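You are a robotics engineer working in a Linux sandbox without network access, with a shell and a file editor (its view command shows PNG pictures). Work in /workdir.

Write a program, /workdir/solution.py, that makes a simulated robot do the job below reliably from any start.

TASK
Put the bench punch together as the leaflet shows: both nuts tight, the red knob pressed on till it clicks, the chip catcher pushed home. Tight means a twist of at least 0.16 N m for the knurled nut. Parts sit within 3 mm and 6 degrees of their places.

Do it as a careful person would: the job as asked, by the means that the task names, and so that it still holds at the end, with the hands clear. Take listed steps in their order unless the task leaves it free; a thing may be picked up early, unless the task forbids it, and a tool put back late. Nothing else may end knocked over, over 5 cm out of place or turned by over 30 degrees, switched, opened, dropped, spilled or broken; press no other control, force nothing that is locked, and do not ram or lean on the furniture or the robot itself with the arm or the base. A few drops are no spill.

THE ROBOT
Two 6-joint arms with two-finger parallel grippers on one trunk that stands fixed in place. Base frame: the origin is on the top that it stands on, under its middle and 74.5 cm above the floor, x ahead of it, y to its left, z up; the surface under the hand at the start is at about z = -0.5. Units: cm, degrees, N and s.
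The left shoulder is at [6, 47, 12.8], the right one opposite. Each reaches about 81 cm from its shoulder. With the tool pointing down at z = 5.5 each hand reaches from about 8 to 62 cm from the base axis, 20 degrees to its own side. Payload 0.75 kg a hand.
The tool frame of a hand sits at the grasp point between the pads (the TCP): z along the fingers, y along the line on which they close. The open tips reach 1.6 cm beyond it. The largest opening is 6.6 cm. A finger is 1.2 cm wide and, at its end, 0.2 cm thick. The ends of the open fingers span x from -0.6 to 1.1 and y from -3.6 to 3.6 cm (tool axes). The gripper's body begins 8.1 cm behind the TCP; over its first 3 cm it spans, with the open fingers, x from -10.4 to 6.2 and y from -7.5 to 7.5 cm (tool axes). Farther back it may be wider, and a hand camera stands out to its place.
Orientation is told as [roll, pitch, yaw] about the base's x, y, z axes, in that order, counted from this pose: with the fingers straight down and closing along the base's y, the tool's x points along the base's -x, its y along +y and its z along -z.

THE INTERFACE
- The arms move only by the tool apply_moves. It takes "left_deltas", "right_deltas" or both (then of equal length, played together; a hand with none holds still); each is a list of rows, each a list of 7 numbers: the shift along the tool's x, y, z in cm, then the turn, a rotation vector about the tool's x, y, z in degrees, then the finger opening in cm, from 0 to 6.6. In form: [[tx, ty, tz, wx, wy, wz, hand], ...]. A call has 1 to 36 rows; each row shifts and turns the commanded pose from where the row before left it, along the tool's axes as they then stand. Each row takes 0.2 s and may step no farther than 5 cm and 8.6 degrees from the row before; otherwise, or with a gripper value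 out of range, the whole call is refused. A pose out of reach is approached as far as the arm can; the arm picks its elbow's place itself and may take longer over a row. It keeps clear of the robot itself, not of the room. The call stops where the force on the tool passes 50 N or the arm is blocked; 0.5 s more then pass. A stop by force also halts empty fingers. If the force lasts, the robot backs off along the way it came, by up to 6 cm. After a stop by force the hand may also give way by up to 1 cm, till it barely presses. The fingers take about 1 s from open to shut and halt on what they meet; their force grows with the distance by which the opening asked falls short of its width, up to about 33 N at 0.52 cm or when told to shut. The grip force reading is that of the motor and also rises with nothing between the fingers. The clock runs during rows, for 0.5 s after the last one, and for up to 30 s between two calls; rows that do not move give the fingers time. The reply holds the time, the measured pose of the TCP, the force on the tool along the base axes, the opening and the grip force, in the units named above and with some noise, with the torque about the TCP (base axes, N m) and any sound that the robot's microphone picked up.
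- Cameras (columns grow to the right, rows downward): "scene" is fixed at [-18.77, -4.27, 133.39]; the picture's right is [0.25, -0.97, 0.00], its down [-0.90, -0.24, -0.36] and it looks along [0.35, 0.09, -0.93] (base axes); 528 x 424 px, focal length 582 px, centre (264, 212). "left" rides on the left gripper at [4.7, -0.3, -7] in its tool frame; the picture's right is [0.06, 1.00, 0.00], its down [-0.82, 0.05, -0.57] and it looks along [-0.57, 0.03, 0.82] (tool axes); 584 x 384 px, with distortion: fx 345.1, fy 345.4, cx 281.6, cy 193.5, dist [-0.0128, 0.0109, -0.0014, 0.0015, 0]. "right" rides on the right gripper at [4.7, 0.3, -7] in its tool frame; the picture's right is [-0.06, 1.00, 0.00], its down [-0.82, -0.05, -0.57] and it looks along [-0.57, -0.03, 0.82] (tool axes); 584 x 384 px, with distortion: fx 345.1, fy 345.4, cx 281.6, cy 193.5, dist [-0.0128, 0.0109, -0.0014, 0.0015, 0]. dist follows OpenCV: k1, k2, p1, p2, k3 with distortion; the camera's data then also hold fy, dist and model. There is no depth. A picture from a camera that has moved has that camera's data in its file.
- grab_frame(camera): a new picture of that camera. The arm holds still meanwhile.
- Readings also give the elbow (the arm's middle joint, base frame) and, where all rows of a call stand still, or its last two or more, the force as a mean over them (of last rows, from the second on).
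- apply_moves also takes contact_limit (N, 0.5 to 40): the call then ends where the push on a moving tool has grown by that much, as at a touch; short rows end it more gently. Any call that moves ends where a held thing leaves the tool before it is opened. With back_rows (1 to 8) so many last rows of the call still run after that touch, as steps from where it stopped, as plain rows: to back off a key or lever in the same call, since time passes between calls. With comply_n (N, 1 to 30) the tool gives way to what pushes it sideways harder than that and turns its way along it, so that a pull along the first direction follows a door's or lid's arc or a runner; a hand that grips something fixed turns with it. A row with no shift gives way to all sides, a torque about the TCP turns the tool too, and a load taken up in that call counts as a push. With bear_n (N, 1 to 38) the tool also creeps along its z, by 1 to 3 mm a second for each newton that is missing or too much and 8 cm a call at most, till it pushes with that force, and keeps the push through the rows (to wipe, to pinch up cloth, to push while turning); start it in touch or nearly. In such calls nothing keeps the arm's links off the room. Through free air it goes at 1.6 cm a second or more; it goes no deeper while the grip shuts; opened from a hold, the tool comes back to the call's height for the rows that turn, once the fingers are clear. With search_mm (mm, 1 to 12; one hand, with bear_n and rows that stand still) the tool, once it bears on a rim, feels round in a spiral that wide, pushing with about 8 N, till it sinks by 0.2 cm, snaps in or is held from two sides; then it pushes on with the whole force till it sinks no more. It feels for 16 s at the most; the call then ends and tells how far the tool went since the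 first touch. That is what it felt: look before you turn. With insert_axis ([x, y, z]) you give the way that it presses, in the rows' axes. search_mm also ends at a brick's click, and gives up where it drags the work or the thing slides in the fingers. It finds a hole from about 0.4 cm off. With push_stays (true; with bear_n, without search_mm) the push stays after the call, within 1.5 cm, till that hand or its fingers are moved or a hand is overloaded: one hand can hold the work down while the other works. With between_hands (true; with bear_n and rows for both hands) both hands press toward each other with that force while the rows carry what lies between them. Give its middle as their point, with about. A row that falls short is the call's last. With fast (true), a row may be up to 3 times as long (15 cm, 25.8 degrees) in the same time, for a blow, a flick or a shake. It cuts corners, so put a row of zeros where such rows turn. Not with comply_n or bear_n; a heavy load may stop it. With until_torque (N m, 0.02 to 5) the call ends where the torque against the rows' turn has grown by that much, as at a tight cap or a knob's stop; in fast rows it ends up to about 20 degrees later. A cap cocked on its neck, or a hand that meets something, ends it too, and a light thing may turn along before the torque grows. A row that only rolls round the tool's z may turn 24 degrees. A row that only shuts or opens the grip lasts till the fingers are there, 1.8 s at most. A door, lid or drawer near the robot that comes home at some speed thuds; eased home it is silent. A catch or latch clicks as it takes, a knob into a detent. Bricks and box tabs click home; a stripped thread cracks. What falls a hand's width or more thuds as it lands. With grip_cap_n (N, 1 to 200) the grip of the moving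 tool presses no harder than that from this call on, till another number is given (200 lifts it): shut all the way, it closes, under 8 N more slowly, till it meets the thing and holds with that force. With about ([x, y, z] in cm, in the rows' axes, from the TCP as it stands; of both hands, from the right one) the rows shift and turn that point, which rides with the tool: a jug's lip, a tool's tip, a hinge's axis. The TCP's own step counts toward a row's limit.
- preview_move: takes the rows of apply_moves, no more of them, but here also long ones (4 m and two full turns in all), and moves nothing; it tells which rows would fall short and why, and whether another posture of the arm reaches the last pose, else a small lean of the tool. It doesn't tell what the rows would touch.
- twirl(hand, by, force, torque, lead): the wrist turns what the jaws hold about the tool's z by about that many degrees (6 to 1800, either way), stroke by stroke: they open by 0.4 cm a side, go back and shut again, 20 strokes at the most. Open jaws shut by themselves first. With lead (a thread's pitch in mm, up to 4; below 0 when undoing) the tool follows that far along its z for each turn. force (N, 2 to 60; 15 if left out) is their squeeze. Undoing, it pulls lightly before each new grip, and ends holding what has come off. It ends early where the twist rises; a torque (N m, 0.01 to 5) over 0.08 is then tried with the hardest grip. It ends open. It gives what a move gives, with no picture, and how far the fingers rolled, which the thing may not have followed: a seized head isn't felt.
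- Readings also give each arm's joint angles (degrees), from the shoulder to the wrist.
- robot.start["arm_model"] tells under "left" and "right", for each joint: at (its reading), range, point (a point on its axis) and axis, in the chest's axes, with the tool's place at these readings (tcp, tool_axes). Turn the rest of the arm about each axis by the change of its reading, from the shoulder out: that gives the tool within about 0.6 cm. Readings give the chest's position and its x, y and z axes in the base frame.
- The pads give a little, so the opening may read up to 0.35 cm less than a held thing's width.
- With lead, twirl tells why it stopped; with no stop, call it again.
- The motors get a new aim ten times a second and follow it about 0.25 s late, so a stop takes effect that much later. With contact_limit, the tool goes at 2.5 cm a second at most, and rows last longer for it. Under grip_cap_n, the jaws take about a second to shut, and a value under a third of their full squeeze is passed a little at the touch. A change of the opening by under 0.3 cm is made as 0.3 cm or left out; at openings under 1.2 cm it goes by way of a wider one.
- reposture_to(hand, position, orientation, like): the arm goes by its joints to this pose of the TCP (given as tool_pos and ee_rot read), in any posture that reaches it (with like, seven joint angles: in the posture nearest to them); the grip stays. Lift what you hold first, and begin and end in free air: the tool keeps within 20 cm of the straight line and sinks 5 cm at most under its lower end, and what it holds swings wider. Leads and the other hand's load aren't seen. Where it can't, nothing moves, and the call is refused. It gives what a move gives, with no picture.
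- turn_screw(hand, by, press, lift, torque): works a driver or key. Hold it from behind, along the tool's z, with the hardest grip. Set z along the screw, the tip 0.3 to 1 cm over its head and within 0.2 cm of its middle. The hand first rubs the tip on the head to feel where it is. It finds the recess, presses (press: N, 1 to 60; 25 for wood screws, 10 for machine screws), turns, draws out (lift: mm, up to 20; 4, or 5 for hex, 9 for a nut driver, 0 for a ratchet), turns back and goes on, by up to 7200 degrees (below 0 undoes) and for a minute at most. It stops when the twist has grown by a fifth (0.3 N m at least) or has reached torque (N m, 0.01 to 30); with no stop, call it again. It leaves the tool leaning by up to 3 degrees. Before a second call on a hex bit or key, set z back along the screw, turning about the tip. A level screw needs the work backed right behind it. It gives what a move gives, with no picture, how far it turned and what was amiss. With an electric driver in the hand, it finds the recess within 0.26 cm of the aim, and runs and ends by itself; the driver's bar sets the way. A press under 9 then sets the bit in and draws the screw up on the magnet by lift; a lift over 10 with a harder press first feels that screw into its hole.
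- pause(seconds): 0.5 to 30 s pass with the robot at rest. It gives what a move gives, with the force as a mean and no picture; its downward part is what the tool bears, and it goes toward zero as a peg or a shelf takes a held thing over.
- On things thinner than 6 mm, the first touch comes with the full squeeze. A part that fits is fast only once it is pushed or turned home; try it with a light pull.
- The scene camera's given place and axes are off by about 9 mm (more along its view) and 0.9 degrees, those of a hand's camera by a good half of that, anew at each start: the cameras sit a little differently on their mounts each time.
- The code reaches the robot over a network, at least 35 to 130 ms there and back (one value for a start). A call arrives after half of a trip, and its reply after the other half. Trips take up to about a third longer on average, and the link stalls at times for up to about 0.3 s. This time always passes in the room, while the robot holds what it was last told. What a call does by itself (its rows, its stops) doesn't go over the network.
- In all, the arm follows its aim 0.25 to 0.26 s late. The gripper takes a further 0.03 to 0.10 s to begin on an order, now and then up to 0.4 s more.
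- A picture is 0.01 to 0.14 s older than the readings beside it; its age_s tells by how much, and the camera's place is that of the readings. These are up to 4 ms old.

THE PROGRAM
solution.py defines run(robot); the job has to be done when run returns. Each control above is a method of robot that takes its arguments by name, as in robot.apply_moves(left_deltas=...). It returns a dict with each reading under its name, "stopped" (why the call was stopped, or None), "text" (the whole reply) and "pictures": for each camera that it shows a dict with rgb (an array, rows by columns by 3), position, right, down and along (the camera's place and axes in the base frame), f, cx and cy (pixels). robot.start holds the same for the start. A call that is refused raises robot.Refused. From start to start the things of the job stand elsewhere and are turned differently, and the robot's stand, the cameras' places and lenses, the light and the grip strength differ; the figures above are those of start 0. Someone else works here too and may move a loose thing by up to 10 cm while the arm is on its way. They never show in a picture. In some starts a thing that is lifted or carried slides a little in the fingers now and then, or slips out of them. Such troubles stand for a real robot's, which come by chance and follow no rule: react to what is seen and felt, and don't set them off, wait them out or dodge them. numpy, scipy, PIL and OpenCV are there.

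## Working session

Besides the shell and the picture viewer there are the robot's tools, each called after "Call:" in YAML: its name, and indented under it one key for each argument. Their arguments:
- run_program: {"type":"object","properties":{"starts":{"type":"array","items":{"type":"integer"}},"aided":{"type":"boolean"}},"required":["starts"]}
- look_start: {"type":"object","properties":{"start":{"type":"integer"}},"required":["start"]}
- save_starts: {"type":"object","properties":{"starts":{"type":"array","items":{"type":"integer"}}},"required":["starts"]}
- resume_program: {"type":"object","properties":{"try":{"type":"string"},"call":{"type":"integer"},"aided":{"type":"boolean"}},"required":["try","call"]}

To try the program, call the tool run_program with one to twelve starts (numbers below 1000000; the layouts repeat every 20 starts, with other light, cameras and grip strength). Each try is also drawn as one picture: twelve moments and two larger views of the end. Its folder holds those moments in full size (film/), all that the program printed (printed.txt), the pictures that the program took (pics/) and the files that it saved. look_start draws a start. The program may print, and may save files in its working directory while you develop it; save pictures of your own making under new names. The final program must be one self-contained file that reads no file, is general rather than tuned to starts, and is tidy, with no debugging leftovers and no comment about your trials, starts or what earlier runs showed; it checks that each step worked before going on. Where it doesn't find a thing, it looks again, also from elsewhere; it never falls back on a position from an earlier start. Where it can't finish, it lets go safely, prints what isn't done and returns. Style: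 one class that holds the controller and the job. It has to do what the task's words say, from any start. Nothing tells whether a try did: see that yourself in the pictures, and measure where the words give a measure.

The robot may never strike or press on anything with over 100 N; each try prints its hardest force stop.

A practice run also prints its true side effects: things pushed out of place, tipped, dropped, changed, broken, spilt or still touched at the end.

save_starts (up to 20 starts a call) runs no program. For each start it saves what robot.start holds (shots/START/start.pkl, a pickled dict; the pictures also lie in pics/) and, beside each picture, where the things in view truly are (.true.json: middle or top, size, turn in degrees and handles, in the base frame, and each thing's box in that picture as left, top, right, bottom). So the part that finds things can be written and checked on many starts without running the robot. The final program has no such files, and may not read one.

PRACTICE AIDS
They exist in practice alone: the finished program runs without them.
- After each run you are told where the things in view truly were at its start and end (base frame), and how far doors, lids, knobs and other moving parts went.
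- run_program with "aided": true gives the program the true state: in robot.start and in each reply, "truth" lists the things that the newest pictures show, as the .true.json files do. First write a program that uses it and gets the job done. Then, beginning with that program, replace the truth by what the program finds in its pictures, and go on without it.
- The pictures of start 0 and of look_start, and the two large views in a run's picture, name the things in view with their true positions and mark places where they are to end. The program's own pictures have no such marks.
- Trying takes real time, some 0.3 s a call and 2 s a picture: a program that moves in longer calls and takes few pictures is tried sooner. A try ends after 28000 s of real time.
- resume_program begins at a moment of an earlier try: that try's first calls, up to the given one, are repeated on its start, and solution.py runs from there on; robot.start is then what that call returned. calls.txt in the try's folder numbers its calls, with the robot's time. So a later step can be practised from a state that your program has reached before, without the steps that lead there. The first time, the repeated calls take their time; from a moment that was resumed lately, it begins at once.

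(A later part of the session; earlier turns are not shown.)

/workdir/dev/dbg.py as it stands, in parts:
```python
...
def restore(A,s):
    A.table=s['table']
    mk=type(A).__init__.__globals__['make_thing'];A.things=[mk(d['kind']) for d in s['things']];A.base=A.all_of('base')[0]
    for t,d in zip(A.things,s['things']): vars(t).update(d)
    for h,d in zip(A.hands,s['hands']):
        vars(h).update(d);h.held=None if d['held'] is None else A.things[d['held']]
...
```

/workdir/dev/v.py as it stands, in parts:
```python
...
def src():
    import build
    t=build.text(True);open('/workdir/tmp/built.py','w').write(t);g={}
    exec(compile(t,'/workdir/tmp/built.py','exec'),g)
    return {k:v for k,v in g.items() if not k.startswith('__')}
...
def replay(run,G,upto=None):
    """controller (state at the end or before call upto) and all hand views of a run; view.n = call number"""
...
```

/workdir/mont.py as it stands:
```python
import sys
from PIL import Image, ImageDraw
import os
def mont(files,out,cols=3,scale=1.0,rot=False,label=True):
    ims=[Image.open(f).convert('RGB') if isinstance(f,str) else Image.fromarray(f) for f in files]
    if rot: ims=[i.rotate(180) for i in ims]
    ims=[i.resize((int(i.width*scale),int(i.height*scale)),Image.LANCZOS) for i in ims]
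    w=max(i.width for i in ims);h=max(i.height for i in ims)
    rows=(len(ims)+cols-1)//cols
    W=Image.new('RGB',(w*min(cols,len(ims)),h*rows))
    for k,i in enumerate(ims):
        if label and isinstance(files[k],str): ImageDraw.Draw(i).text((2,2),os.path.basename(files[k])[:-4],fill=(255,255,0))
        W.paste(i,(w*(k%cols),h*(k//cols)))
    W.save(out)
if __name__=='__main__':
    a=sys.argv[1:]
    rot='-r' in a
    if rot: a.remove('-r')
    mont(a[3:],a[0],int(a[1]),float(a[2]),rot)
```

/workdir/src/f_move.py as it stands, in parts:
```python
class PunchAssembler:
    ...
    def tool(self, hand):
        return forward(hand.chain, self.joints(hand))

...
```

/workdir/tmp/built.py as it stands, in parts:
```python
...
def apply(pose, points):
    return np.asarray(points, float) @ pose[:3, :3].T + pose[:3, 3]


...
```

```bash
cd /workdir && cat dev/dbg.py dev/x_cat.py dev/x_full.py dev/x_nut.py dev/sub.py dev/lg.sh; cat dev/v.py; cat dev/t_calls.py dev/pics.py dev/ov.py; ls runs | tail -30; df -h . | tail -1
```

```text
import os,pickle,time,numpy as np,cv2
cv2.setNumThreads(1)
_S={'A':None,'n':0}
def fmt(a):
    if isinstance(a,(float,np.floating)): return '%.2f'%a
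    if isinstance(a,np.ndarray): return '['+' '.join('%.2f'%x for x in a.ravel())+']'
    return str(a)
def log(*a):
    A=_S['A'];t=A.reply['time'] if A else 0
    line='%4d %5.0f %4.0f '%(_S['n'],t,time.process_time())+' '.join(fmt(x) for x in a)
    if _S.get('echo'): print(line)
    else: open('log.txt','a').write(line+'\n')
def state(A):
    ix=lambda t:None if t is None else [o is t for o in A.things].index(True)
    return dict(table=A.table,things=[{k:v for k,v in vars(t).items() if k not in('shape','views')} for t in A.things],
        hands=[{**{k:v for k,v in vars(h).items() if k not in('held',)},'held':ix(h.held)} for h in A.hands])
def restore(A,s):
    A.table=s['table']
    mk=type(A).__init__.__globals__['make_thing'];A.things=[mk(d['kind']) for d in s['things']];A.base=A.all_of('base')[0]
    for t,d in zip(A.things,s['things']): vars(t).update(d)
    for h,d in zip(A.hands,s['hands']):
        vars(h).update(d);h.held=None if d['held'] is None else A.things[d['held']]
def keep(A,hand,picture): pass
class Spy:
    """records every call with the controller's state before it"""
    def __init__(s,robot,first=None):
        s.r=robot;s.start=robot.start;s.Refused=robot.Refused;s.truth={}
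        s.f=open('calls.pkl','wb');pickle.dump(dict(n=0,name='start',reply=robot.start,first=first),s.f);s.last=robot.start.get('truth')
    def __getattr__(s,name):
        def call(**kw):
            st=pickle.dumps(state(_S['A'])) if _S['A'] else None
            r=getattr(s.r,name)(**kw);_S['n']+=1
            if r.get('truth'): s.last=r['truth']
            q=dict(r);q['pictures']={c:{k:v for k,v in p.items() if k!='rgb'} for c,p in (r.get('pictures') or {}).items()}
            pickle.dump(dict(n=_S['n'],name=name,kw=kw,reply=q,state=st),s.f);s.f.flush()
            extra=[l for l in r['text'].split('\n') if l.strip() and not l.startswith(('left_','right_','chest','time')) and 'joints allow' not in l]
            if name!='grab_frame' and (extra or r['stopped']): log('  >>',name,r['stopped'],' / '.join(extra)[:400])
            return r
        return call
def calls(d):
    o=[]
    with open(d+'/calls.pkl','rb') as f:
        while True:
            try:o.append(pickle.load(f))
            except Exception:return o
KIND={'bench punch base':'base','chip catcher':'catcher','guide block':'guide','press bar':'bar','die bush':'bush','punch spring':'spring','cutter pin':'pin','knurled nut':'nut','palm knob':'knob','punch parts board':'parts board','punch bar board':'bar board','punch leaflet':'leaflet'}
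def resume(robot,cls,run,n):
    """controller as it stood after call n of an earlier run"""
    C=calls('/workdir/runs/'+run);now=robot.start
    first=C[0].get('first') or C[0]['reply']
    spy=Spy(robot,first);spy.start=first;A=cls(spy)
    c=([c for c in C if c['n']==n+1] or C[-1:])[0];restore(A,pickle.loads(c['state']))
    for h,d in zip(A.hands,pickle.loads([c for c in C if c['n']==n][0]['state'])['hands']): h.aim,h.play,h.opening=d['aim'],d['play'],d['opening']
    A.take_readings([c for c in C if c['n']<=n and 'left_tool_pos' in c['reply']][-1]['reply']);_S['A']=A;_S['n']=n
    return A
def truth(A,kind):
    L=getattr(A.robot,'last',None) or [];b=[t for t in L if KIND[t['name']]=='base']
    if not b: return ''
    a=np.radians(b[0]['yaw']);R=np.array([[np.cos(a),np.sin(a),0],[-np.sin(a),np.cos(a),0],[0,0,1]]);o=np.r_[b[0]['centre'][:2],b[0]['foot_top_z'][0]]
    R=A.base.pose[:3,:3].T
    P=[(R@(t['centre']-o),(t['tilt'],t['yaw'])) for t in L if KIND[t['name']]==kind]
    return 'TRUE '+' '.join(fmt(p)+'t%d y%d'%t for p,t in P if abs(p[0])<14 and abs(p[1])<12)+' base '+fmt(o-A.base.pose[:3,3])
def trace():
    import traceback;return traceback.format_exc()
def run(robot):
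    robot=dbg.Spy(robot);A=PunchAssembler(robot);dbg._S['A']=A
    global TRIES
    TRIES=3
    o=A.open_steps;A.open_steps=lambda:[n for n in o() if n==11]
    r=A.room_at
    def room(points,ignore=()):
        d=r(points,ignore)
        if A.home is not None and A.base.pose is not None and not any(t is A.base for t in ignore):
            for s in (2,7,8,9,10): d=np.minimum(d,distance_to(SHAPES[STEPS[s].kind],apply(inv(A.base.pose@STEPS[s].seat),points)))
        return d
    A.room_at=room
    try:
        A.assemble()
        for n in (8,9): A.draw_near(STEPS[n])
        for h in A.hands: A.park(h)
    except Exception: log(dbg.trace());print('EXC')
import traceback
def run(robot):
    robot=dbg.Spy(robot);A=PunchAssembler(robot);dbg._S['A']=A
    try: A.assemble()
    except Exception: log(traceback.format_exc());print('EXC')
import traceback
def run(robot):
    A=dbg.resume(robot,PunchAssembler,'013_start35',572)
    try:
        h=A.hands[0]
        for k in A.hands: k.tried=[]
        f=A.fetch;A.fetch=lambda s:h;d=A.draw_near;A.draw_near=lambda s:0
        A.screw_down=lambda h,p:A.roll(h,150,8);c=A.confirm;A.confirm=lambda *a:True
        A.do_step(8);A.confirm=c;A.fetch=f
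        for n in (10,11,):
            try: A.do_step(n)
            except RuntimeError as e: log('TROUBLE',e)
    except Exception: log(traceback.format_exc());print('EXC')
def sub(f,a,b):
    f='/workdir/'+f;s=open(f).read();assert s.count(a)==1,(f,a,s.count(a));open(f,'w').write(s.replace(a,b))
def between(f,a,b,new):
    f='/workdir/'+f;s=open(f).read();i=s.index(a);j=s.index(b,i) if b else len(s);open(f,'w').write(s[:i]+new+s[j:])
#!/bin/bash
# lg.sh glob exclude-regex tail
for r in /workdir/runs/$1; do echo == ${r##*/}; grep -v -E "sneak|spot|calibrated|flat|leaflet|stops so far|^ +(File|~|\^|self|raise|return)|${2:-XXX}" $r/log.txt | cut -c1-${4:-160} | tail -${3:-30}; done
import sys,pickle,glob; sys.path.insert(0,'/workdir'); sys.path.insert(0,'/workdir/dev')
import numpy as np, cv2
from mont import mont
from lib0 import *
np.set_printoptions(precision=3,suppress=True,linewidth=170)
def load(n,k=0):
    return pickle.load(open(sorted(glob.glob(f'/workdir/runs/{n:03d}_*/data.pkl'))[k],'rb'))
def show(ims,cols=3,scale=1.0,rot=True,out='/workdir/tmp/a.png',gamma=0.7,labels=None):
    o=[]
    for k,i in enumerate(ims):
        i=(255*(np.asarray(i)/255.)**gamma).astype(np.uint8)
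        if rot: i=np.ascontiguousarray(i[::-1,::-1])
        if labels is not None: cv2.putText(i,str(labels[k]),(2,14),0,0.5,(255,255,0),1)
        o.append(i)
    mont(o,out,cols,scale)
def src():
    import build
    t=build.text(True);open('/workdir/tmp/built.py','w').write(t);g={}
    exec(compile(t,'/workdir/tmp/built.py','exec'),g)
    return {k:v for k,v in g.items() if not k.startswith('__')}
def draw(view,pix,box=None,zoom=2,colors=((255,0,0),(0,255,0),(0,255,255),(255,0,255),(255,255,0))):
    im=np.clip(view.rgb,0,255).astype(np.uint8)
    if box is not None:
        x0,y0,w,h=[int(b) for b in box]
        im=cv2.copyMakeBorder(im,1000,1000,1000,1000,cv2.BORDER_CONSTANT)[y0+1000:y0+1000+h,x0+1000:x0+1000+w]
    else: x0=y0=0
    im=cv2.resize(im,None,fx=zoom,fy=zoom,interpolation=cv2.INTER_CUBIC)
    for k,P in enumerate(pix):
        for u,v in P:
            u=int(round((u-x0+.5)*zoom-.5));v=int(round((v-y0+.5)*zoom-.5))
            if 0<=u<im.shape[1] and 0<=v<im.shape[0]: im[v:v+1+(zoom>=2),u:u+1+(zoom>=2)]=colors[k%len(colors)]
    return im
class Still:
    Refused=ValueError
    def __init__(s,start): s.start=start
def at(run,n,G):
    """controller as it stood before call n"""
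    import dbg
    C=dbg.calls('/workdir/runs/'+run);first=C[0].get('first') or C[0]['reply']
    A=G['PunchAssembler'](Still(first));c=[c for c in C if c['n']==n][0];dbg.restore(A,pickle.loads(c['state']));dbg._S['echo']=True
    return A,c,C
def replay(run,G,upto=None):
    """controller (state at the end or before call upto) and all hand views of a run; view.n = call number"""
    import dbg,os
    C=dbg.calls('/workdir/runs/'+run);first=C[0].get('first') or C[0]['reply']
    A=G['PunchAssembler'](Still(first));dbg._S['echo']=True
    c=[c for c in C if c.get('state') and (upto is None or c['n']<=upto)][-1];dbg.restore(A,pickle.loads(c['state']))
    files=[f for f in sorted(glob.glob(f'/workdir/runs/{run}/pics/*.png'),key=lambda f:int(os.path.basename(f).split('_')[0])) if not os.path.basename(f).startswith('000_')]
    grabs=[c for c in C if c['name']=='grab_frame'];files=files[len(files)-len(grabs):] if C[0].get('first') else files
    class V(dict):
        def __missing__(s,n):
            c,f=s.idx[n];cam=c['kw']['camera'];p=dict(c['reply']['pictures'][cam]);p['rgb']=cv2.imread(f)[:,:,::-1]
            v=G['make_view'](p);v.n=n;v.file=f;v.picture=p;v.hand=None;v.load=None;v.fixed=np.linalg.inv(G['camera_pose'](p))
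            if cam!='scene':
                S=pickle.loads(c['state']);st=S['hands'][cam=='right'];h=A.hands[cam=='right']
                v.hand,v.read,v.width=h,G['inverse'](h.chain,G['camera_pose'](p)@h.told_mount),st['width']
                v.load=None if st['held'] is None else (G['make_thing'](S['things'][st['held']]['kind']),st['grip'])
                G['mask_fingers'](v,h.finger_mount,st['width'])
            s[n]=v;return v
    views=V();views.idx={c['n']:(c,f) for c,f in zip(grabs,files)}
    return A,views,C
def closeups(run):
    """[(kind, seed point, [call numbers of views])] and the survey's call numbers"""
    import dbg
    C=dbg.calls('/workdir/runs/'+run);g=[c['n'] for c in C if c['name']=='grab_frame' and c['kw']['camera']!='scene']
    sc=[c['n'] for c in C if c['name']=='grab_frame' and c['kw']['camera']=='scene'][-1];out=[]
    for l in open(f'/workdir/runs/{run}/log.txt'):
        w=l.replace('[','').replace(']','').split()
        if len(w)>6 and w[3]=='VIEW' and int(w[5]): out.append((w[4],np.array(w[6:9],float),[n for n in g if n<=int(w[0])][-int(w[5]):]))
    return out,[n for n in g if n<sc],sc
def crop(A,G,v,p,pix=(),size=5.5,out=200):
    q=G['apply'](A.camera(v),p);c=G['project'](v,q);w=int(size*345/q[2]);return cv2.resize(draw(v,pix,(c[0]-w/2,c[1]-w/2,w,w),out/w),(out,out),interpolation=cv2.INTER_NEAREST)
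"""t_calls.py run a b : tip position in the base's frame, force, lag for calls a..b"""
from v import *
import dbg
G=src();globals().update(G)
run=sys.argv[1];A,V,C=replay(run,G);S={c['n']:c for c in C}
for n in range(int(sys.argv[2]),int(sys.argv[3])+1):
    c=S[n]
    if c['name']!='apply_moves': print(n,c['name']);continue
    dbg.restore(A,pickle.loads(S.get(n+1,c)['state']));h=A.hands['right_deltas' in c['kw']];B=inv(A.base.pose)
    T=B@A.tool(h);R=B@forward(h.chain,h.aim+h.offsets)
    print(n,h.name[0],len(c['kw'][h.name+'_deltas']),'tip',dbg.fmt(apply(T,TIPS)),'z',dbg.fmt(T[:3,2]),'lead',dbg.fmt(apply(R-T,TIPS)),'F',c['reply'][h.name+'_wrist_force'],'w',h.width,'sag',dbg.fmt(h.sag) if len(sys.argv)>4 else '')
"""pics.py run n n n ... : hand pictures at or just before these calls"""
from v import *
G=src();ims=[];lab=[];run=None
for a in sys.argv[1:]:
    if '_' in a: run=a;A,V,C=replay(run,G);continue
    n=max(k for k in V.idx if k<=int(a));ims.append(V[n].rgb);lab.append(run[-2:]+':%d'%n)
show(ims,3,.8,labels=lab)
"""ov.py run n n n ... : hand pictures at or just before these calls, with the model as it stood right after"""
from v import *
import dbg
G=src();globals().update(G);ims=[];lab=[];run=None;zoom=1.2;cols=2
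for a in sys.argv[1:]:
    if a[0]=='z': zoom=float(a[1:]);cols=max(1,int(1500/584/zoom));continue
    if '_' in a: run=a;A,V,C=replay(run,G);continue
    n=max(k for k in V.idx if k<=int(a));v=V[n]
    c=([c for c in C if c['n']==n+1] or C[-1:])[0];dbg.restore(A,pickle.loads(c['state']))
    cam=A.camera(v);P=[(t,cam@t.pose) for t in A.things if t.pose is not None]
    if v.hand.held: P.append((v.hand.held,v.hand.mount@v.hand.grip))
    v.blockers=[(t,inv(p)) for t,p in P]
    ims.append(draw(v,[visible_edges(v,t,p)[1] for t,p in P[::-1]],zoom=zoom));lab.append(run[-2:]+':%d'%n)
show(ims,cols,1,labels=lab,gamma=0.6)
011_start30
011_start31
012_start0
013_start20
013_start21
013_start27
013_start29
013_start33
013_start35
014_start35
015_start35
016_start35
017_start35
018_start35
019_start35
020_start35
021_start35
022_start35
023_start35
024_start35
025_start0
025_start13
025_start19
025_start2
025_start27
025_start29
026_start0
026_start13
026_start27
026_start29
/dev/vda        252G  2.7G   79G   4% /
```

```bash
cd /workdir && dev/lg.sh '026_start13' 'preview' 70 175; dev/lg.sh '026_start27' 'preview' 75 175 | head -50
```

```text
== 026_start13
  85   175   65   gripped catcher 2.30 2.36
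  87   178   65   in hand catcher 0.65 77.28 True [-0.04 -0.05 0.03 0.83 0.50 0.50]
  89   186   66   in hand catcher 0.70 82.78 True [0.04 -0.02 -0.06 -0.23 -1.33 -0.19]
  97   199   66 inspect catcher 2 catcher 0.63 53.47 tilt 1.26 [13.02 3.90 -0.18] [-0.04 0.08 0.02]
 103   199   67 plan catcher 5.30 l8:1.6 l9:1.7 r9:1.8 r9:1.4 [16.21 -9.86]
 105   205   68   before grip 0.65 84.98 [-0.02 0.01 0.00 -0.02 -0.02 -0.01]
 110   213   68   gripped catcher 2.30 2.36
 112   216   68   in hand catcher 0.52 59.51 True [-0.09 0.04 -0.02 -0.71 -1.72 0.33]
 114   221   68   in hand catcher 0.50 55.63 True [0.06 -0.10 -0.07 -0.57 -1.21 0.34]
 123   238   69 inspect catcher 2 catcher 0.67 70.19 tilt 0.81 [13.17 -7.99 -0.25] [0.08 0.06 -0.09]
 138   238   70 plan catcher 7.93 l19:1.9 l19:2.0 r0:1.8 r0:3.4 [13.00 -15.50]
 140   247   70   before grip 0.49 66.71 [0.07 0.15 -0.00 -0.02 0.02 -0.53]
 145   255   70   gripped catcher 2.30 2.36
 147   258   70   in hand catcher 0.51 51.39 True [-0.08 0.05 -0.12 -0.69 -3.28 0.14]
 149   263   71   in hand catcher 0.54 52.19 True [0.04 0.05 -0.06 0.33 -0.72 -0.41]
 158   284   71 inspect catcher 2 catcher 0.66 57.68 tilt 0.63 [13.08 -12.18 -0.30] [0.06 -0.24 -0.10]
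 158   284   72 plan catcher 1.48 r9:1.6 r9:1.1 [36.59 -4.52]
 160   288   72   before grip 0.60 107.43 [-0.11 -0.07 0.01 0.04 0.13 0.36]
 165   296   72   gripped catcher 2.30 2.36
 167   299   73   in hand catcher 0.66 67.44 True [0.04 -0.01 0.00 0.24 -0.54 0.29]
 170   310   73   in hand catcher 0.86 82.53 True [-0.03 0.02 0.02 0.10 0.27 0.03]
 170   310   73   base 0.61 36.00 True [-0.03 0.03 0.01 -0.01 -0.02 0.03]
 179   337   78   bear [-0.00 -0.00 -25.00] [6.30 -7.20 20.80] [0.07 -0.00 -0.02]
 186   350   78   drive 0 1.04 [0.00 -0.03 0.54] [7.70 8.50 -0.20] [22.80 6.03 4.68]
 187   352   79   drive 0 0.60 [0.00 -0.08 0.68] [11.00 10.10 1.50] [22.80 6.03 4.68]
 188   354   79   drive 0 0.46 [0.01 -0.15 0.52] [0.30 -2.30 3.30] [22.80 6.03 4.68]
 189   356   79   drive 3 -0.57 [-0.01 0.18 0.23] [-3.40 -11.10 1.10] [22.80 6.03 4.68]
 190   357   79   bear [-0.00 -0.00 -0.00] [3.80 5.60 -0.60] [-0.02 0.01 -0.01]
 191   359   79   drive 0 6.36 [0.01 -0.15 0.17] [-5.00 -6.90 -2.10] [22.79 6.05 4.69]
 192   361   79   drive 0 5.89 [0.01 -0.28 0.13] [11.40 11.60 -3.00] [22.79 6.08 4.69]
 193   363   79   drive 0 5.55 [0.01 -0.25 0.14] [12.00 12.70 -2.40] [22.79 6.08 4.69]
 194   365   79   drive 0 5.28 [0.01 -0.30 0.19] [10.20 10.30 -2.30] [22.79 6.09 4.69]
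 195   366   79   drive 3 4.15 [0.01 -0.13 -0.00] [7.50 0.40 2.10] [22.78 6.09 4.69]
 196   368   79   drive 3 2.86 [0.00 -0.11 0.04] [12.10 7.70 -2.20] [22.78 6.10 4.69]
 197   370   79   drive 3 2.38 [0.01 -0.33 0.12] [14.30 8.90 -3.60] [22.78 6.10 4.69]
 198   372   79   drive 3 2.23 [0.02 -0.43 0.13] [13.20 5.30 -4.70] [22.77 6.11 4.68]
 199   374   79   drive 6 1.89 [0.02 -0.51 0.19] [10.20 -7.80 -1.00] [22.59 6.22 4.69]
 200   376   79   drive 6 1.71 [0.03 -0.59 0.20] [20.00 5.50 -2.80] [22.55 6.25 4.68]
 201   378   79   drive 9 1.20 [0.03 -0.63 0.20] [2.20 5.60 0.20] [22.39 6.31 4.77]
 202   380   79   drive 9 -0.26 [0.01 -0.28 0.28] [22.50 2.90 -3.30] [21.23 6.08 4.74]
 203   381   79   bear [-0.00 -0.00 -0.00] [7.10 9.20 -0.60] [-0.04 -0.09 -0.05]
 204   381   79   slid [-0.04 1.97 0.52 4.62 -2.20 -4.01] TRUE [-0.20 -2.29 1.60]t1 y87 base [-3.20 -0.48 0.12]
 205   383   79   bear [0.00 0.00 0.00] [-0.50 0.10 -4.00] [0.89 -1.76 3.44]
 210   398   79 TROUBLE 11 the catcher does not sit right
 213   403   80   base 0.85 654.47 False [0.16 2.79 -0.02 0.07 0.21 -5.84]
 217   411   81   base 0.80 913.17 True [-0.01 -0.14 0.08 -0.23 0.06 -0.15]
 217   411   81   trace -1:0.2 46:1.2 48:1.2 31:1.2 43:1.2
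 217   411   81 confirm catcher 0.74 47.87 1.23 [0.04 -1.24 0.16 -1.29 -1.67 0.12] TRUE [-0.06 -2.31 1.60]t1 y86 base [-0.34 -0.50 0.12]
 219   413   82   base 0.80 1291.49 True [-0.01 0.01 0.06 -0.21 0.03 -0.07]
 219   413   82   trace -1:0.2 70:1.2 72:1.2 76:1.2 72:1.2
 219   413   82 confirm catcher 0.77 76.38 1.24 [0.07 -1.24 0.18 -1.17 -1.59 0.17] TRUE [-0.06 -2.31 1.60]t1 y86 base [-0.32 -0.49 0.12]
 221   418   82   before grip 0.54 72.82 [-0.08 -0.02 -0.00 0.02 0.01 0.45]
 226   426   82   gripped catcher 2.30 2.36
 227   426   83   in hand catcher 0.58 40.11 True [-0.08 0.01 0.06 0.17 1.10 -0.18]
 227   426   83   base 0.71 122.86 True [0.04 0.16 0.02 0.13 0.02 0.06]
 235   449   87   bear [-0.00 -0.00 -25.00] [6.80 -6.20 24.70] [0.06 0.02 -0.03]
 236   451   87   drive 0 2.67 [-0.00 -0.04 0.18] [-2.60 -7.20 0.90] [21.24 6.33 4.71]
 237   452   87   drive 3 2.33 [-0.01 -0.23 0.17] [4.20 -8.90 0.40] [21.08 6.44 4.71]
 238   454   87   drive 3 2.23 [-0.02 -0.32 0.18] [13.90 6.20 -3.30] [21.08 6.46 4.71]
 239   456   87   drive 6 1.94 [-0.02 -0.33 0.33] [18.80 1.10 -3.20] [20.93 6.51 4.73]
 240   458   87   drive 9 1.33 [-0.02 -0.40 0.44] [2.20 4.80 0.40] [20.66 6.65 4.77]
 241   460   87   drive 9 -0.77 [0.03 0.42 0.44] [20.20 3.10 -4.20] [18.84 6.13 4.79]
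 242   462   87   bear [-0.00 0.00 0.00] [-1.80 -3.90 -0.80] [0.08 -0.02 0.02]
 243   462   87   slid [0.61 2.36 0.81 5.27 -0.68 -2.71] TRUE [-0.06 -2.31 1.70]t1 y81 base [-3.57 0.46 0.12]
 244   464   87   bear [0.00 0.00 0.00] [0.10 -0.90 -4.10] [1.19 -1.02 2.97]
 245   466   87 TROUBLE 11 the catcher would not go in
 251   469   89 TROUBLE 11 no clear way for the right arm
 257   475   91 GAVE UP Traceback (most recent call last):
RuntimeError: no clear way for the right arm

== 026_start27
  62   107   34 bench [1.62 0.11 0.28 -3.29 0.32 0.71] [-0.06 -0.06 0.06 1.00 -1.11 0.91] -0.74 [29.59 2.92] -176.20
  67   149   52 inspect catcher 2 catcher 0.62 42.22 tilt 0.38 [20.24 37.94 -0.02] [-0.14 -0.02 -0.12]
  69   149   53 plan catcher 3.49 l10:1.5 l9:1.5 l9:1.5 l9:0.2 [9.00 17.06]
  71   158   53   before grip 0.65 129.24 [-0.08 0.12 0.01 0.02 0.14 0.15]
  76   166   53   gripped catcher 2.29 2.36
  78   169   53   in hand catcher 0.59 48.05 True [0.01 -0.08 -0.01 0.53 -0.47 -0.07]
  80   174   53   in hand catcher 0.60 46.84 True [-0.01 -0.07 0.06 -0.11 -0.56 0.16]
  88   188   54 inspect catcher 2 catcher 0.73 71.33 tilt 1.06 [9.04 14.00 -0.65] [0.00 -0.04 0.03]
  88   188   55 plan catcher 0.53 l10:1.6 l9:0.2 [29.01 11.57]
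  90   195   55   before grip 0.62 122.90 [-0.08 -0.02 -0.01 0.04 -0.17 -0.00]
  95   203   55   gripped catcher 2.29 2.36
  97   206   55   in hand catcher 0.59 56.57 True [-0.06 0.03 -0.04 0.19 0.46 -0.12]
  99   210   55   in hand catcher 0.63 61.12 True [0.03 -0.00 -0.06 -0.12 -0.09 -0.09]
  99   210   55   base 0.77 70.63 True [0.10 0.02 0.03 -0.04 -0.06 0.07]
 108   234   60   bear [-0.00 -0.00 -25.00] [0.90 8.00 24.60] [0.01 -0.15 -0.01]
 115   248   60   drive 0 0.57 [0.16 0.01 0.43] [-2.50 6.70 3.30] [19.12 -2.38 4.49]
 116   249   60   drive 0 0.37 [0.11 0.01 0.15] [-5.40 11.40 3.90] [19.12 -2.38 4.49]
 117   251   60   drive 3 -0.11 [0.02 0.00 0.11] [-1.10 9.10 0.10] [19.12 -2.38 4.49]
 118   252   60   bear [0.00 -0.00 -0.00] [1.00 -3.00 -3.30] [0.00 -0.05 0.02]
 119   254   60   drive 0 6.87 [0.11 0.01 -0.10] [3.20 -4.00 -3.80] [19.12 -2.38 4.49]
 120   256   60   drive 3 6.23 [0.03 0.00 -0.14] [-2.80 11.40 -0.60] [19.12 -2.39 4.49]
 121   258   60   drive 3 5.63 [-0.03 -0.00 -0.08] [-4.20 12.40 -1.00] [19.12 -2.39 4.49]
 122   259   60   drive 3 4.99 [0.01 0.00 -0.05] [-3.60 14.30 1.00] [19.12 -2.39 4.49]
 123   261   60   drive 3 4.40 [0.03 0.00 -0.02] [-3.20 13.50 -0.60] [19.12 -2.39 4.49]
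 124   263   60   drive 3 3.75 [0.04 0.00 0.03] [-3.40 13.90 0.30] [19.12 -2.39 4.49]
 125   265   60   drive 3 3.01 [0.00 0.00 0.04] [-3.40 13.30 0.20] [19.12 -2.39 4.49]
 126   267   60   drive 3 2.61 [0.10 0.01 0.03] [-5.20 18.10 3.60] [19.12 -2.39 4.49]
 127   268   60   drive 3 2.53 [0.14 0.01 0.03] [-7.30 22.40 5.90] [19.12 -2.40 4.49]
 128   270   60   drive 6 2.31 [0.28 0.02 0.03] [-3.90 25.10 6.20] [19.09 -2.47 4.51]
 129   272   60   drive 9 1.75 [0.50 0.03 0.05] [-1.40 28.10 4.70] [19.04 -2.57 4.48]
 130   274   60   drive 9 1.22 [0.78 0.05 0.06] [-1.00 28.40 3.40] [19.01 -2.66 4.49]
 131   276   60   drive 9 0.76 [0.99 0.07 0.13] [-1.10 28.60 3.00] [18.98 -2.71 4.49]
 132   278   60   drive 9 0.55 [1.09 0.07 0.16] [-0.20 31.90 5.30] [18.99 -2.73 4.50]
 133   280   60   drive 12 0.28 [1.23 0.08 0.16] [5.00 29.70 5.90] [18.98 -2.78 4.50]
 134   282   60   bear [0.00 -0.00 -0.00] [1.50 -2.90 -2.20] [-0.04 0.04 -0.03]
 135   282   60   slid [-1.22 1.26 0.28 2.39 -0.70 0.72] TRUE [-0.25 -2.29 1.60]t0 y176 base [0.41 -1.89 0.14]
 136   284   60   bear [0.00 0.00 0.00] [-1.60 -0.20 -2.00] [-0.10 -0.01 -0.02]
 137   286   60 TROUBLE 11 the catcher would not go in
 139   289   61   >> apply_moves None heard: thud
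 140   297   61   in hand catcher 0.45 46.79 True [0.10 0.00 0.05 0.44 -0.27 -0.80]
 141   297   61   >> apply_moves None heard: thud, thud
 147   315   62   base 0.01 9.14 True [-0.11 0.03 0.01 -0.04 -0.05 -0.11]
 147   315   62 TROUBLE 11 the base is not where it was
 149   317   63   base 0.00 2.70 True [-0.01 -0.03 0.00 0.03 -0.02 -0.06]
 149   317   63 TROUBLE 11 the base is not where it was
```

View /workdir/start0/pics/000_scene.png

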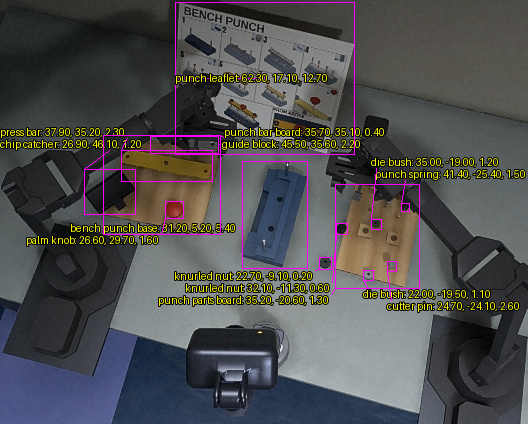

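```bash
cd /workdir && dev/lg.sh '026_start0' 'preview' 200 170 | head -52; dev/lg.sh '026_start29' 'preview' 200 170 | grep -E "drive|slid|bear" | head -30
```

```text
== 026_start0
  62   108   32 bench [0.02 0.05 -0.15 -0.90 -1.05 -1.40] [-0.12 0.04 -0.10 -0.74 0.43 2.04] -0.53 [31.35 5.02] 177.92
  67   151   73 inspect catcher 2 catcher 0.62 52.39 tilt 1.84 [27.32 45.92 0.29] [0.03 -0.02 0.06]
  68   151   73 plan catcher 0.52 l8:1.6 l10:0.2 [31.66 13.69]
  71   164   74   before grip 0.56 99.81 [-0.03 -0.04 -0.02 -0.03 -0.31 0.26]
  76   172   74   gripped catcher 2.29 2.36
  78   175   74   in hand catcher 0.46 42.72 True [0.07 0.02 0.00 -0.16 -0.53 -0.01]
  81   185   74   in hand catcher 0.68 63.52 False [-0.44 -0.05 0.78 0.24 5.34 0.35]
  81   185   74   base 0.53 26.48 True [-0.00 0.06 0.02 -0.03 0.01 -0.02]
  92   212   79   bear [-0.00 -0.00 -25.00] [6.60 5.30 21.60] [0.08 -0.07 -0.02]
  99   225   79   drive 0 0.97 [-0.06 0.00 0.21] [-5.90 7.30 2.80] [20.39 1.29 4.62]
 100   227   80   drive 0 0.22 [-0.04 0.00 0.20] [-8.30 10.50 5.10] [20.39 1.29 4.62]
 101   229   80   drive 0 7.11 [0.16 -0.01 -0.15] [0.20 3.80 6.10] [20.30 1.17 4.62]
 102   231   80   drive 0 6.96 [0.21 -0.01 -0.16] [-5.40 11.70 1.60] [20.29 1.16 4.62]
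 103   233   80   drive 3 6.55 [0.14 -0.01 -0.22] [-1.40 12.90 -1.40] [20.21 1.04 4.61]
 104   234   80   drive 3 6.30 [0.18 -0.01 -0.27] [-3.90 15.60 -0.10] [20.18 1.00 4.61]
 105   236   80   drive 6 5.71 [0.22 -0.01 -0.35] [-0.40 18.40 -2.90] [20.16 0.96 4.62]
 106   238   80   drive 6 5.24 [0.32 -0.01 -0.30] [-0.90 17.80 -3.30] [20.13 0.93 4.62]
 107   240   80   drive 6 4.91 [0.54 -0.02 -0.24] [-1.60 21.30 -1.90] [20.11 0.91 4.62]
 108   242   80   drive 6 4.82 [0.63 -0.02 -0.22] [0.70 20.60 1.20] [20.07 0.90 4.59]
 109   244   80   drive 9 4.39 [0.83 -0.03 -0.21] [1.10 25.80 -2.20] [20.01 0.79 4.60]
 110   246   80   drive 9 4.01 [1.10 -0.04 -0.07] [3.90 23.80 -0.90] [19.98 0.75 4.60]
 111   249   80   drive 9 3.67 [1.29 -0.05 -0.03] [5.20 24.20 1.00] [19.95 0.71 4.61]
 112   251   80   drive 9 3.45 [1.46 -0.05 -0.00] [4.50 25.20 -2.90] [19.92 0.69 4.61]
 113   254   80   drive 12 2.75 [1.76 -0.06 0.20] [-0.10 -0.70 -3.70] [19.82 0.59 4.65]
 114   257   80   drive 12 1.45 [0.76 -0.03 0.29] [6.50 24.80 -1.80] [19.76 -0.10 4.61]
 115   259   80   drive 12 0.77 [1.05 -0.04 0.36] [6.30 28.10 -1.00] [19.49 -0.17 4.62]
 116   261   80   drive 12 0.53 [1.16 -0.04 0.39] [5.80 33.60 4.60] [19.33 -0.13 4.61]
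 117   263   80   drive 15 0.16 [1.31 -0.05 0.35] [3.60 -2.80 1.90] [18.94 -0.12 4.63]
 118   265   80   bear [-0.00 -0.00 0.00] [5.00 -4.60 -0.20] [-0.00 0.02 0.01]
 119   265   80   slid [-1.42 1.52 0.68 4.45 -0.81 2.09] TRUE [-1.87 -6.37 1.80]t4 y167 base [-1.65 -5.52 0.03]
 120   266   80   bear [0.00 0.00 0.00] [1.40 2.00 -3.30] [0.32 0.61 3.87]
 121   269   80 TROUBLE 11 the catcher would not go in
 122   272   81 TROUBLE 11 no clear way for the left arm
 123   277   83 TROUBLE 11 no clear way for the left arm
 124   281   84 GAVE UP Traceback (most recent call last):
RuntimeError: no clear way for the left arm

 128   300   86   before grip 0.13 23.02 [0.06 -0.01 -0.00 -0.03 0.01 0.35]
 128   300   86 Traceback (most recent call last):
    for n in (8,9): A.draw_near(STEPS[n])
    hand = self.grasp(base, *self.handiest(base, [(grip, base.pose @ inv(grip.pose)) for grip in grips],
                                           apply(goal - base.pose, end * EX)))
RuntimeError: the base is no longer where it was seen

  86   194   62   bear [-0.00 -0.00 -25.00] [4.40 8.50 24.50] [-0.04 0.01 -0.02]
  93   207   62   drive 0 0.84 [0.17 -0.00 0.30] [-5.40 10.40 4.30] [21.67 -5.87 3.86]
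  94   209   62   drive 0 0.79 [0.12 -0.00 -0.08] [-7.50 15.20 4.20] [21.67 -5.88 3.86]
  95   211   62   drive 3 0.55 [0.02 -0.00 -0.12] [-4.90 18.00 3.80] [21.67 -5.88 3.86]
  96   212   62   bear [-0.00 -0.00 -0.00] [-1.20 0.00 -4.30] [-0.02 -0.01 0.01]
  97   214   62   drive 0 7.90 [0.04 -0.00 -0.33] [2.30 -1.90 -2.50] [21.66 -5.88 3.86]
  98   216   62   drive 3 7.73 [0.09 -0.00 -0.31] [-1.30 12.20 -4.60] [21.66 -5.89 3.86]
  99   217   62   drive 6 7.15 [-0.01 0.00 -0.23] [-3.70 20.80 2.60] [21.66 -5.90 3.86]
 100   219   62   drive 6 6.75 [0.02 -0.00 -0.18] [-4.90 22.10 3.00] [21.66 -5.90 3.86]
 101   221   62   drive 6 6.30 [0.05 -0.00 -0.15] [-7.60 25.60 4.30] [21.66 -5.90 3.86]
 102   223   62   drive 6 5.88 [0.04 -0.00 -0.11] [-5.20 23.90 3.20] [21.65 -5.90 3.86]
 103   224   62   drive 6 5.35 [0.04 -0.00 -0.06] [-6.00 23.80 4.40] [21.65 -5.90 3.86]
 104   226   62   drive 6 4.89 [0.04 -0.00 -0.04] [-4.70 22.60 3.90] [21.65 -5.90 3.86]
 105   228   62   drive 6 4.15 [-0.00 0.00 -0.01] [-4.70 18.20 3.80] [21.65 -5.91 3.86]
 106   230   62   drive 6 3.44 [0.04 -0.00 0.03] [-3.90 22.30 1.60] [21.65 -5.91 3.86]
 107   231   62   drive 6 2.68 [0.05 -0.00 0.03] [-5.00 23.00 4.40] [21.65 -5.91 3.86]
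 108   233   62   drive 6 2.59 [0.10 -0.00 0.00] [-9.00 32.00 8.40] [21.65 -5.91 3.86]
 109   235   62   drive 9 2.26 [0.33 -0.00 -0.03] [-5.00 34.10 7.50] [21.61 -6.00 3.88]
 110   237   62   drive 9 1.93 [0.40 -0.00 0.01] [-5.90 34.10 5.60] [21.59 -6.04 3.88]
 111   238   62   drive 9 1.64 [0.46 -0.00 -0.04] [-6.20 34.00 5.70] [21.60 -6.06 3.87]
 112   240   62   drive 12 1.30 [0.67 -0.01 -0.01] [-1.00 38.60 3.30] [21.58 -6.14 3.89]
 113   242   62   drive 12 1.06 [0.87 -0.01 -0.01] [1.00 38.10 5.20] [21.56 -6.19 3.88]
 114   244   62   drive 15 0.69 [1.03 -0.01 0.02] [0.60 -0.70 0.30] [21.56 -6.32 3.91]
 115   246   62   drive 15 0.15 [0.96 -0.01 0.01] [1.40 -2.80 0.50] [21.56 -6.52 3.93]
 116   247   62   bear [-0.00 -0.00 -0.00] [-1.60 0.00 -1.00] [-0.00 -0.01 0.00]
 117   247   62   slid [-1.01 1.54 0.35 5.47 -4.10 2.94] TRUE [-0.18 -2.30 1.60]t1 y174 base [0.62 -1.76 0.19]
 118   249   62   bear [0.00 0.00 0.00] [0.70 -0.20 -4.40] [0.68 1.58 3.38]
```

```bash
cd /workdir/dev && cat t_cat.py; cat > t.py <<'E'
from v import *
import dbg
G=src();globals().update(G)
for run,ns in (('026_start0',(78,81,119)),('026_start29',(77,117)),('026_start27',(99,135))):
    A,V,C=replay(run,G)
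    for n in ns:
        n=max(k for k in V.idx if k<=n)
        c=[c for c in C if c['n']==n][0];dbg.restore(A,pickle.loads([c for c in C if c['n']==n+1][0]['state']))
        h=[h for h in A.hands if h.held][0];P=A.tool(h)@h.grip
        t=[t for t in c['reply']['truth'] if 'catcher' in t['name']][0]
        print(run,n,'model',apply(P,h.held.shape.middle),P[:3,2],'true',{k:v for k,v in t.items() if k in('centre','tilt','yaw','foot_top_z')})
E
python3 t.py
```

```text
from v import *
import dbg
G=src();globals().update(G)
run=sys.argv[1]
C=dbg.calls('/workdir/runs/'+run)
for c in C:
    if c['n']>=int(sys.argv[2]) and c['name']=='grab_frame':
        for t in c['reply'].get('truth',[]):
            if t['name'] in('chip catcher','bench punch base'): print(c['n'],{k:v for k,v in t.items() if k not in('box','boxes')})
026_start0 78 model [27.275 45.852  5.589] [-0.003  0.023  1.   ] true {'centre': [26.8, 46.1, 5.5], 'yaw': -37.0, 'tilt': 1, 'foot_top_z': [4.5, 6.5]}
026_start0 81 model [31.533 14.792  1.172] [ 0.001 -0.202  0.979] true {'centre': [31.4, 15.5, 1.7], 'yaw': 178.0, 'tilt': 13, 'foot_top_z': [-0.3, 3.6]}
026_start0 119 model [32.767  4.534  1.572] [0.015 0.077 0.997] true {'centre': [31.8, 5.8, 1.3], 'yaw': 167.0, 'tilt': 4, 'foot_top_z': [0.1, 2.6]}
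026_start29 76 model [23.667 27.182  4.898] [-0.014 -0.003  1.   ] true {'centre': [23.8, 27.4, 4.9], 'yaw': 91.0, 'tilt': 0, 'foot_top_z': [4.0, 5.9]}
026_start29 117 model [33.94  -1.888  0.707] [0.068 0.096 0.993] true {'centre': [33.7, -0.9, 0.7], 'yaw': 174.0, 'tilt': 1, 'foot_top_z': [-0.3, 1.7]}
026_start27 99 model [28.889 12.708  2.465] [ 0.017 -0.081  0.997] true {'centre': [28.7, 12.8, 2.5], 'yaw': -177.0, 'tilt': 5, 'foot_top_z': [1.2, 3.9]}
026_start27 135 model [30.729  2.768  0.98 ] [0.01  0.042 0.999] true {'centre': [30.0, 3.3, 1.0], 'yaw': 176.0, 'tilt': 0, 'foot_top_z': [0.1, 1.9]}
```

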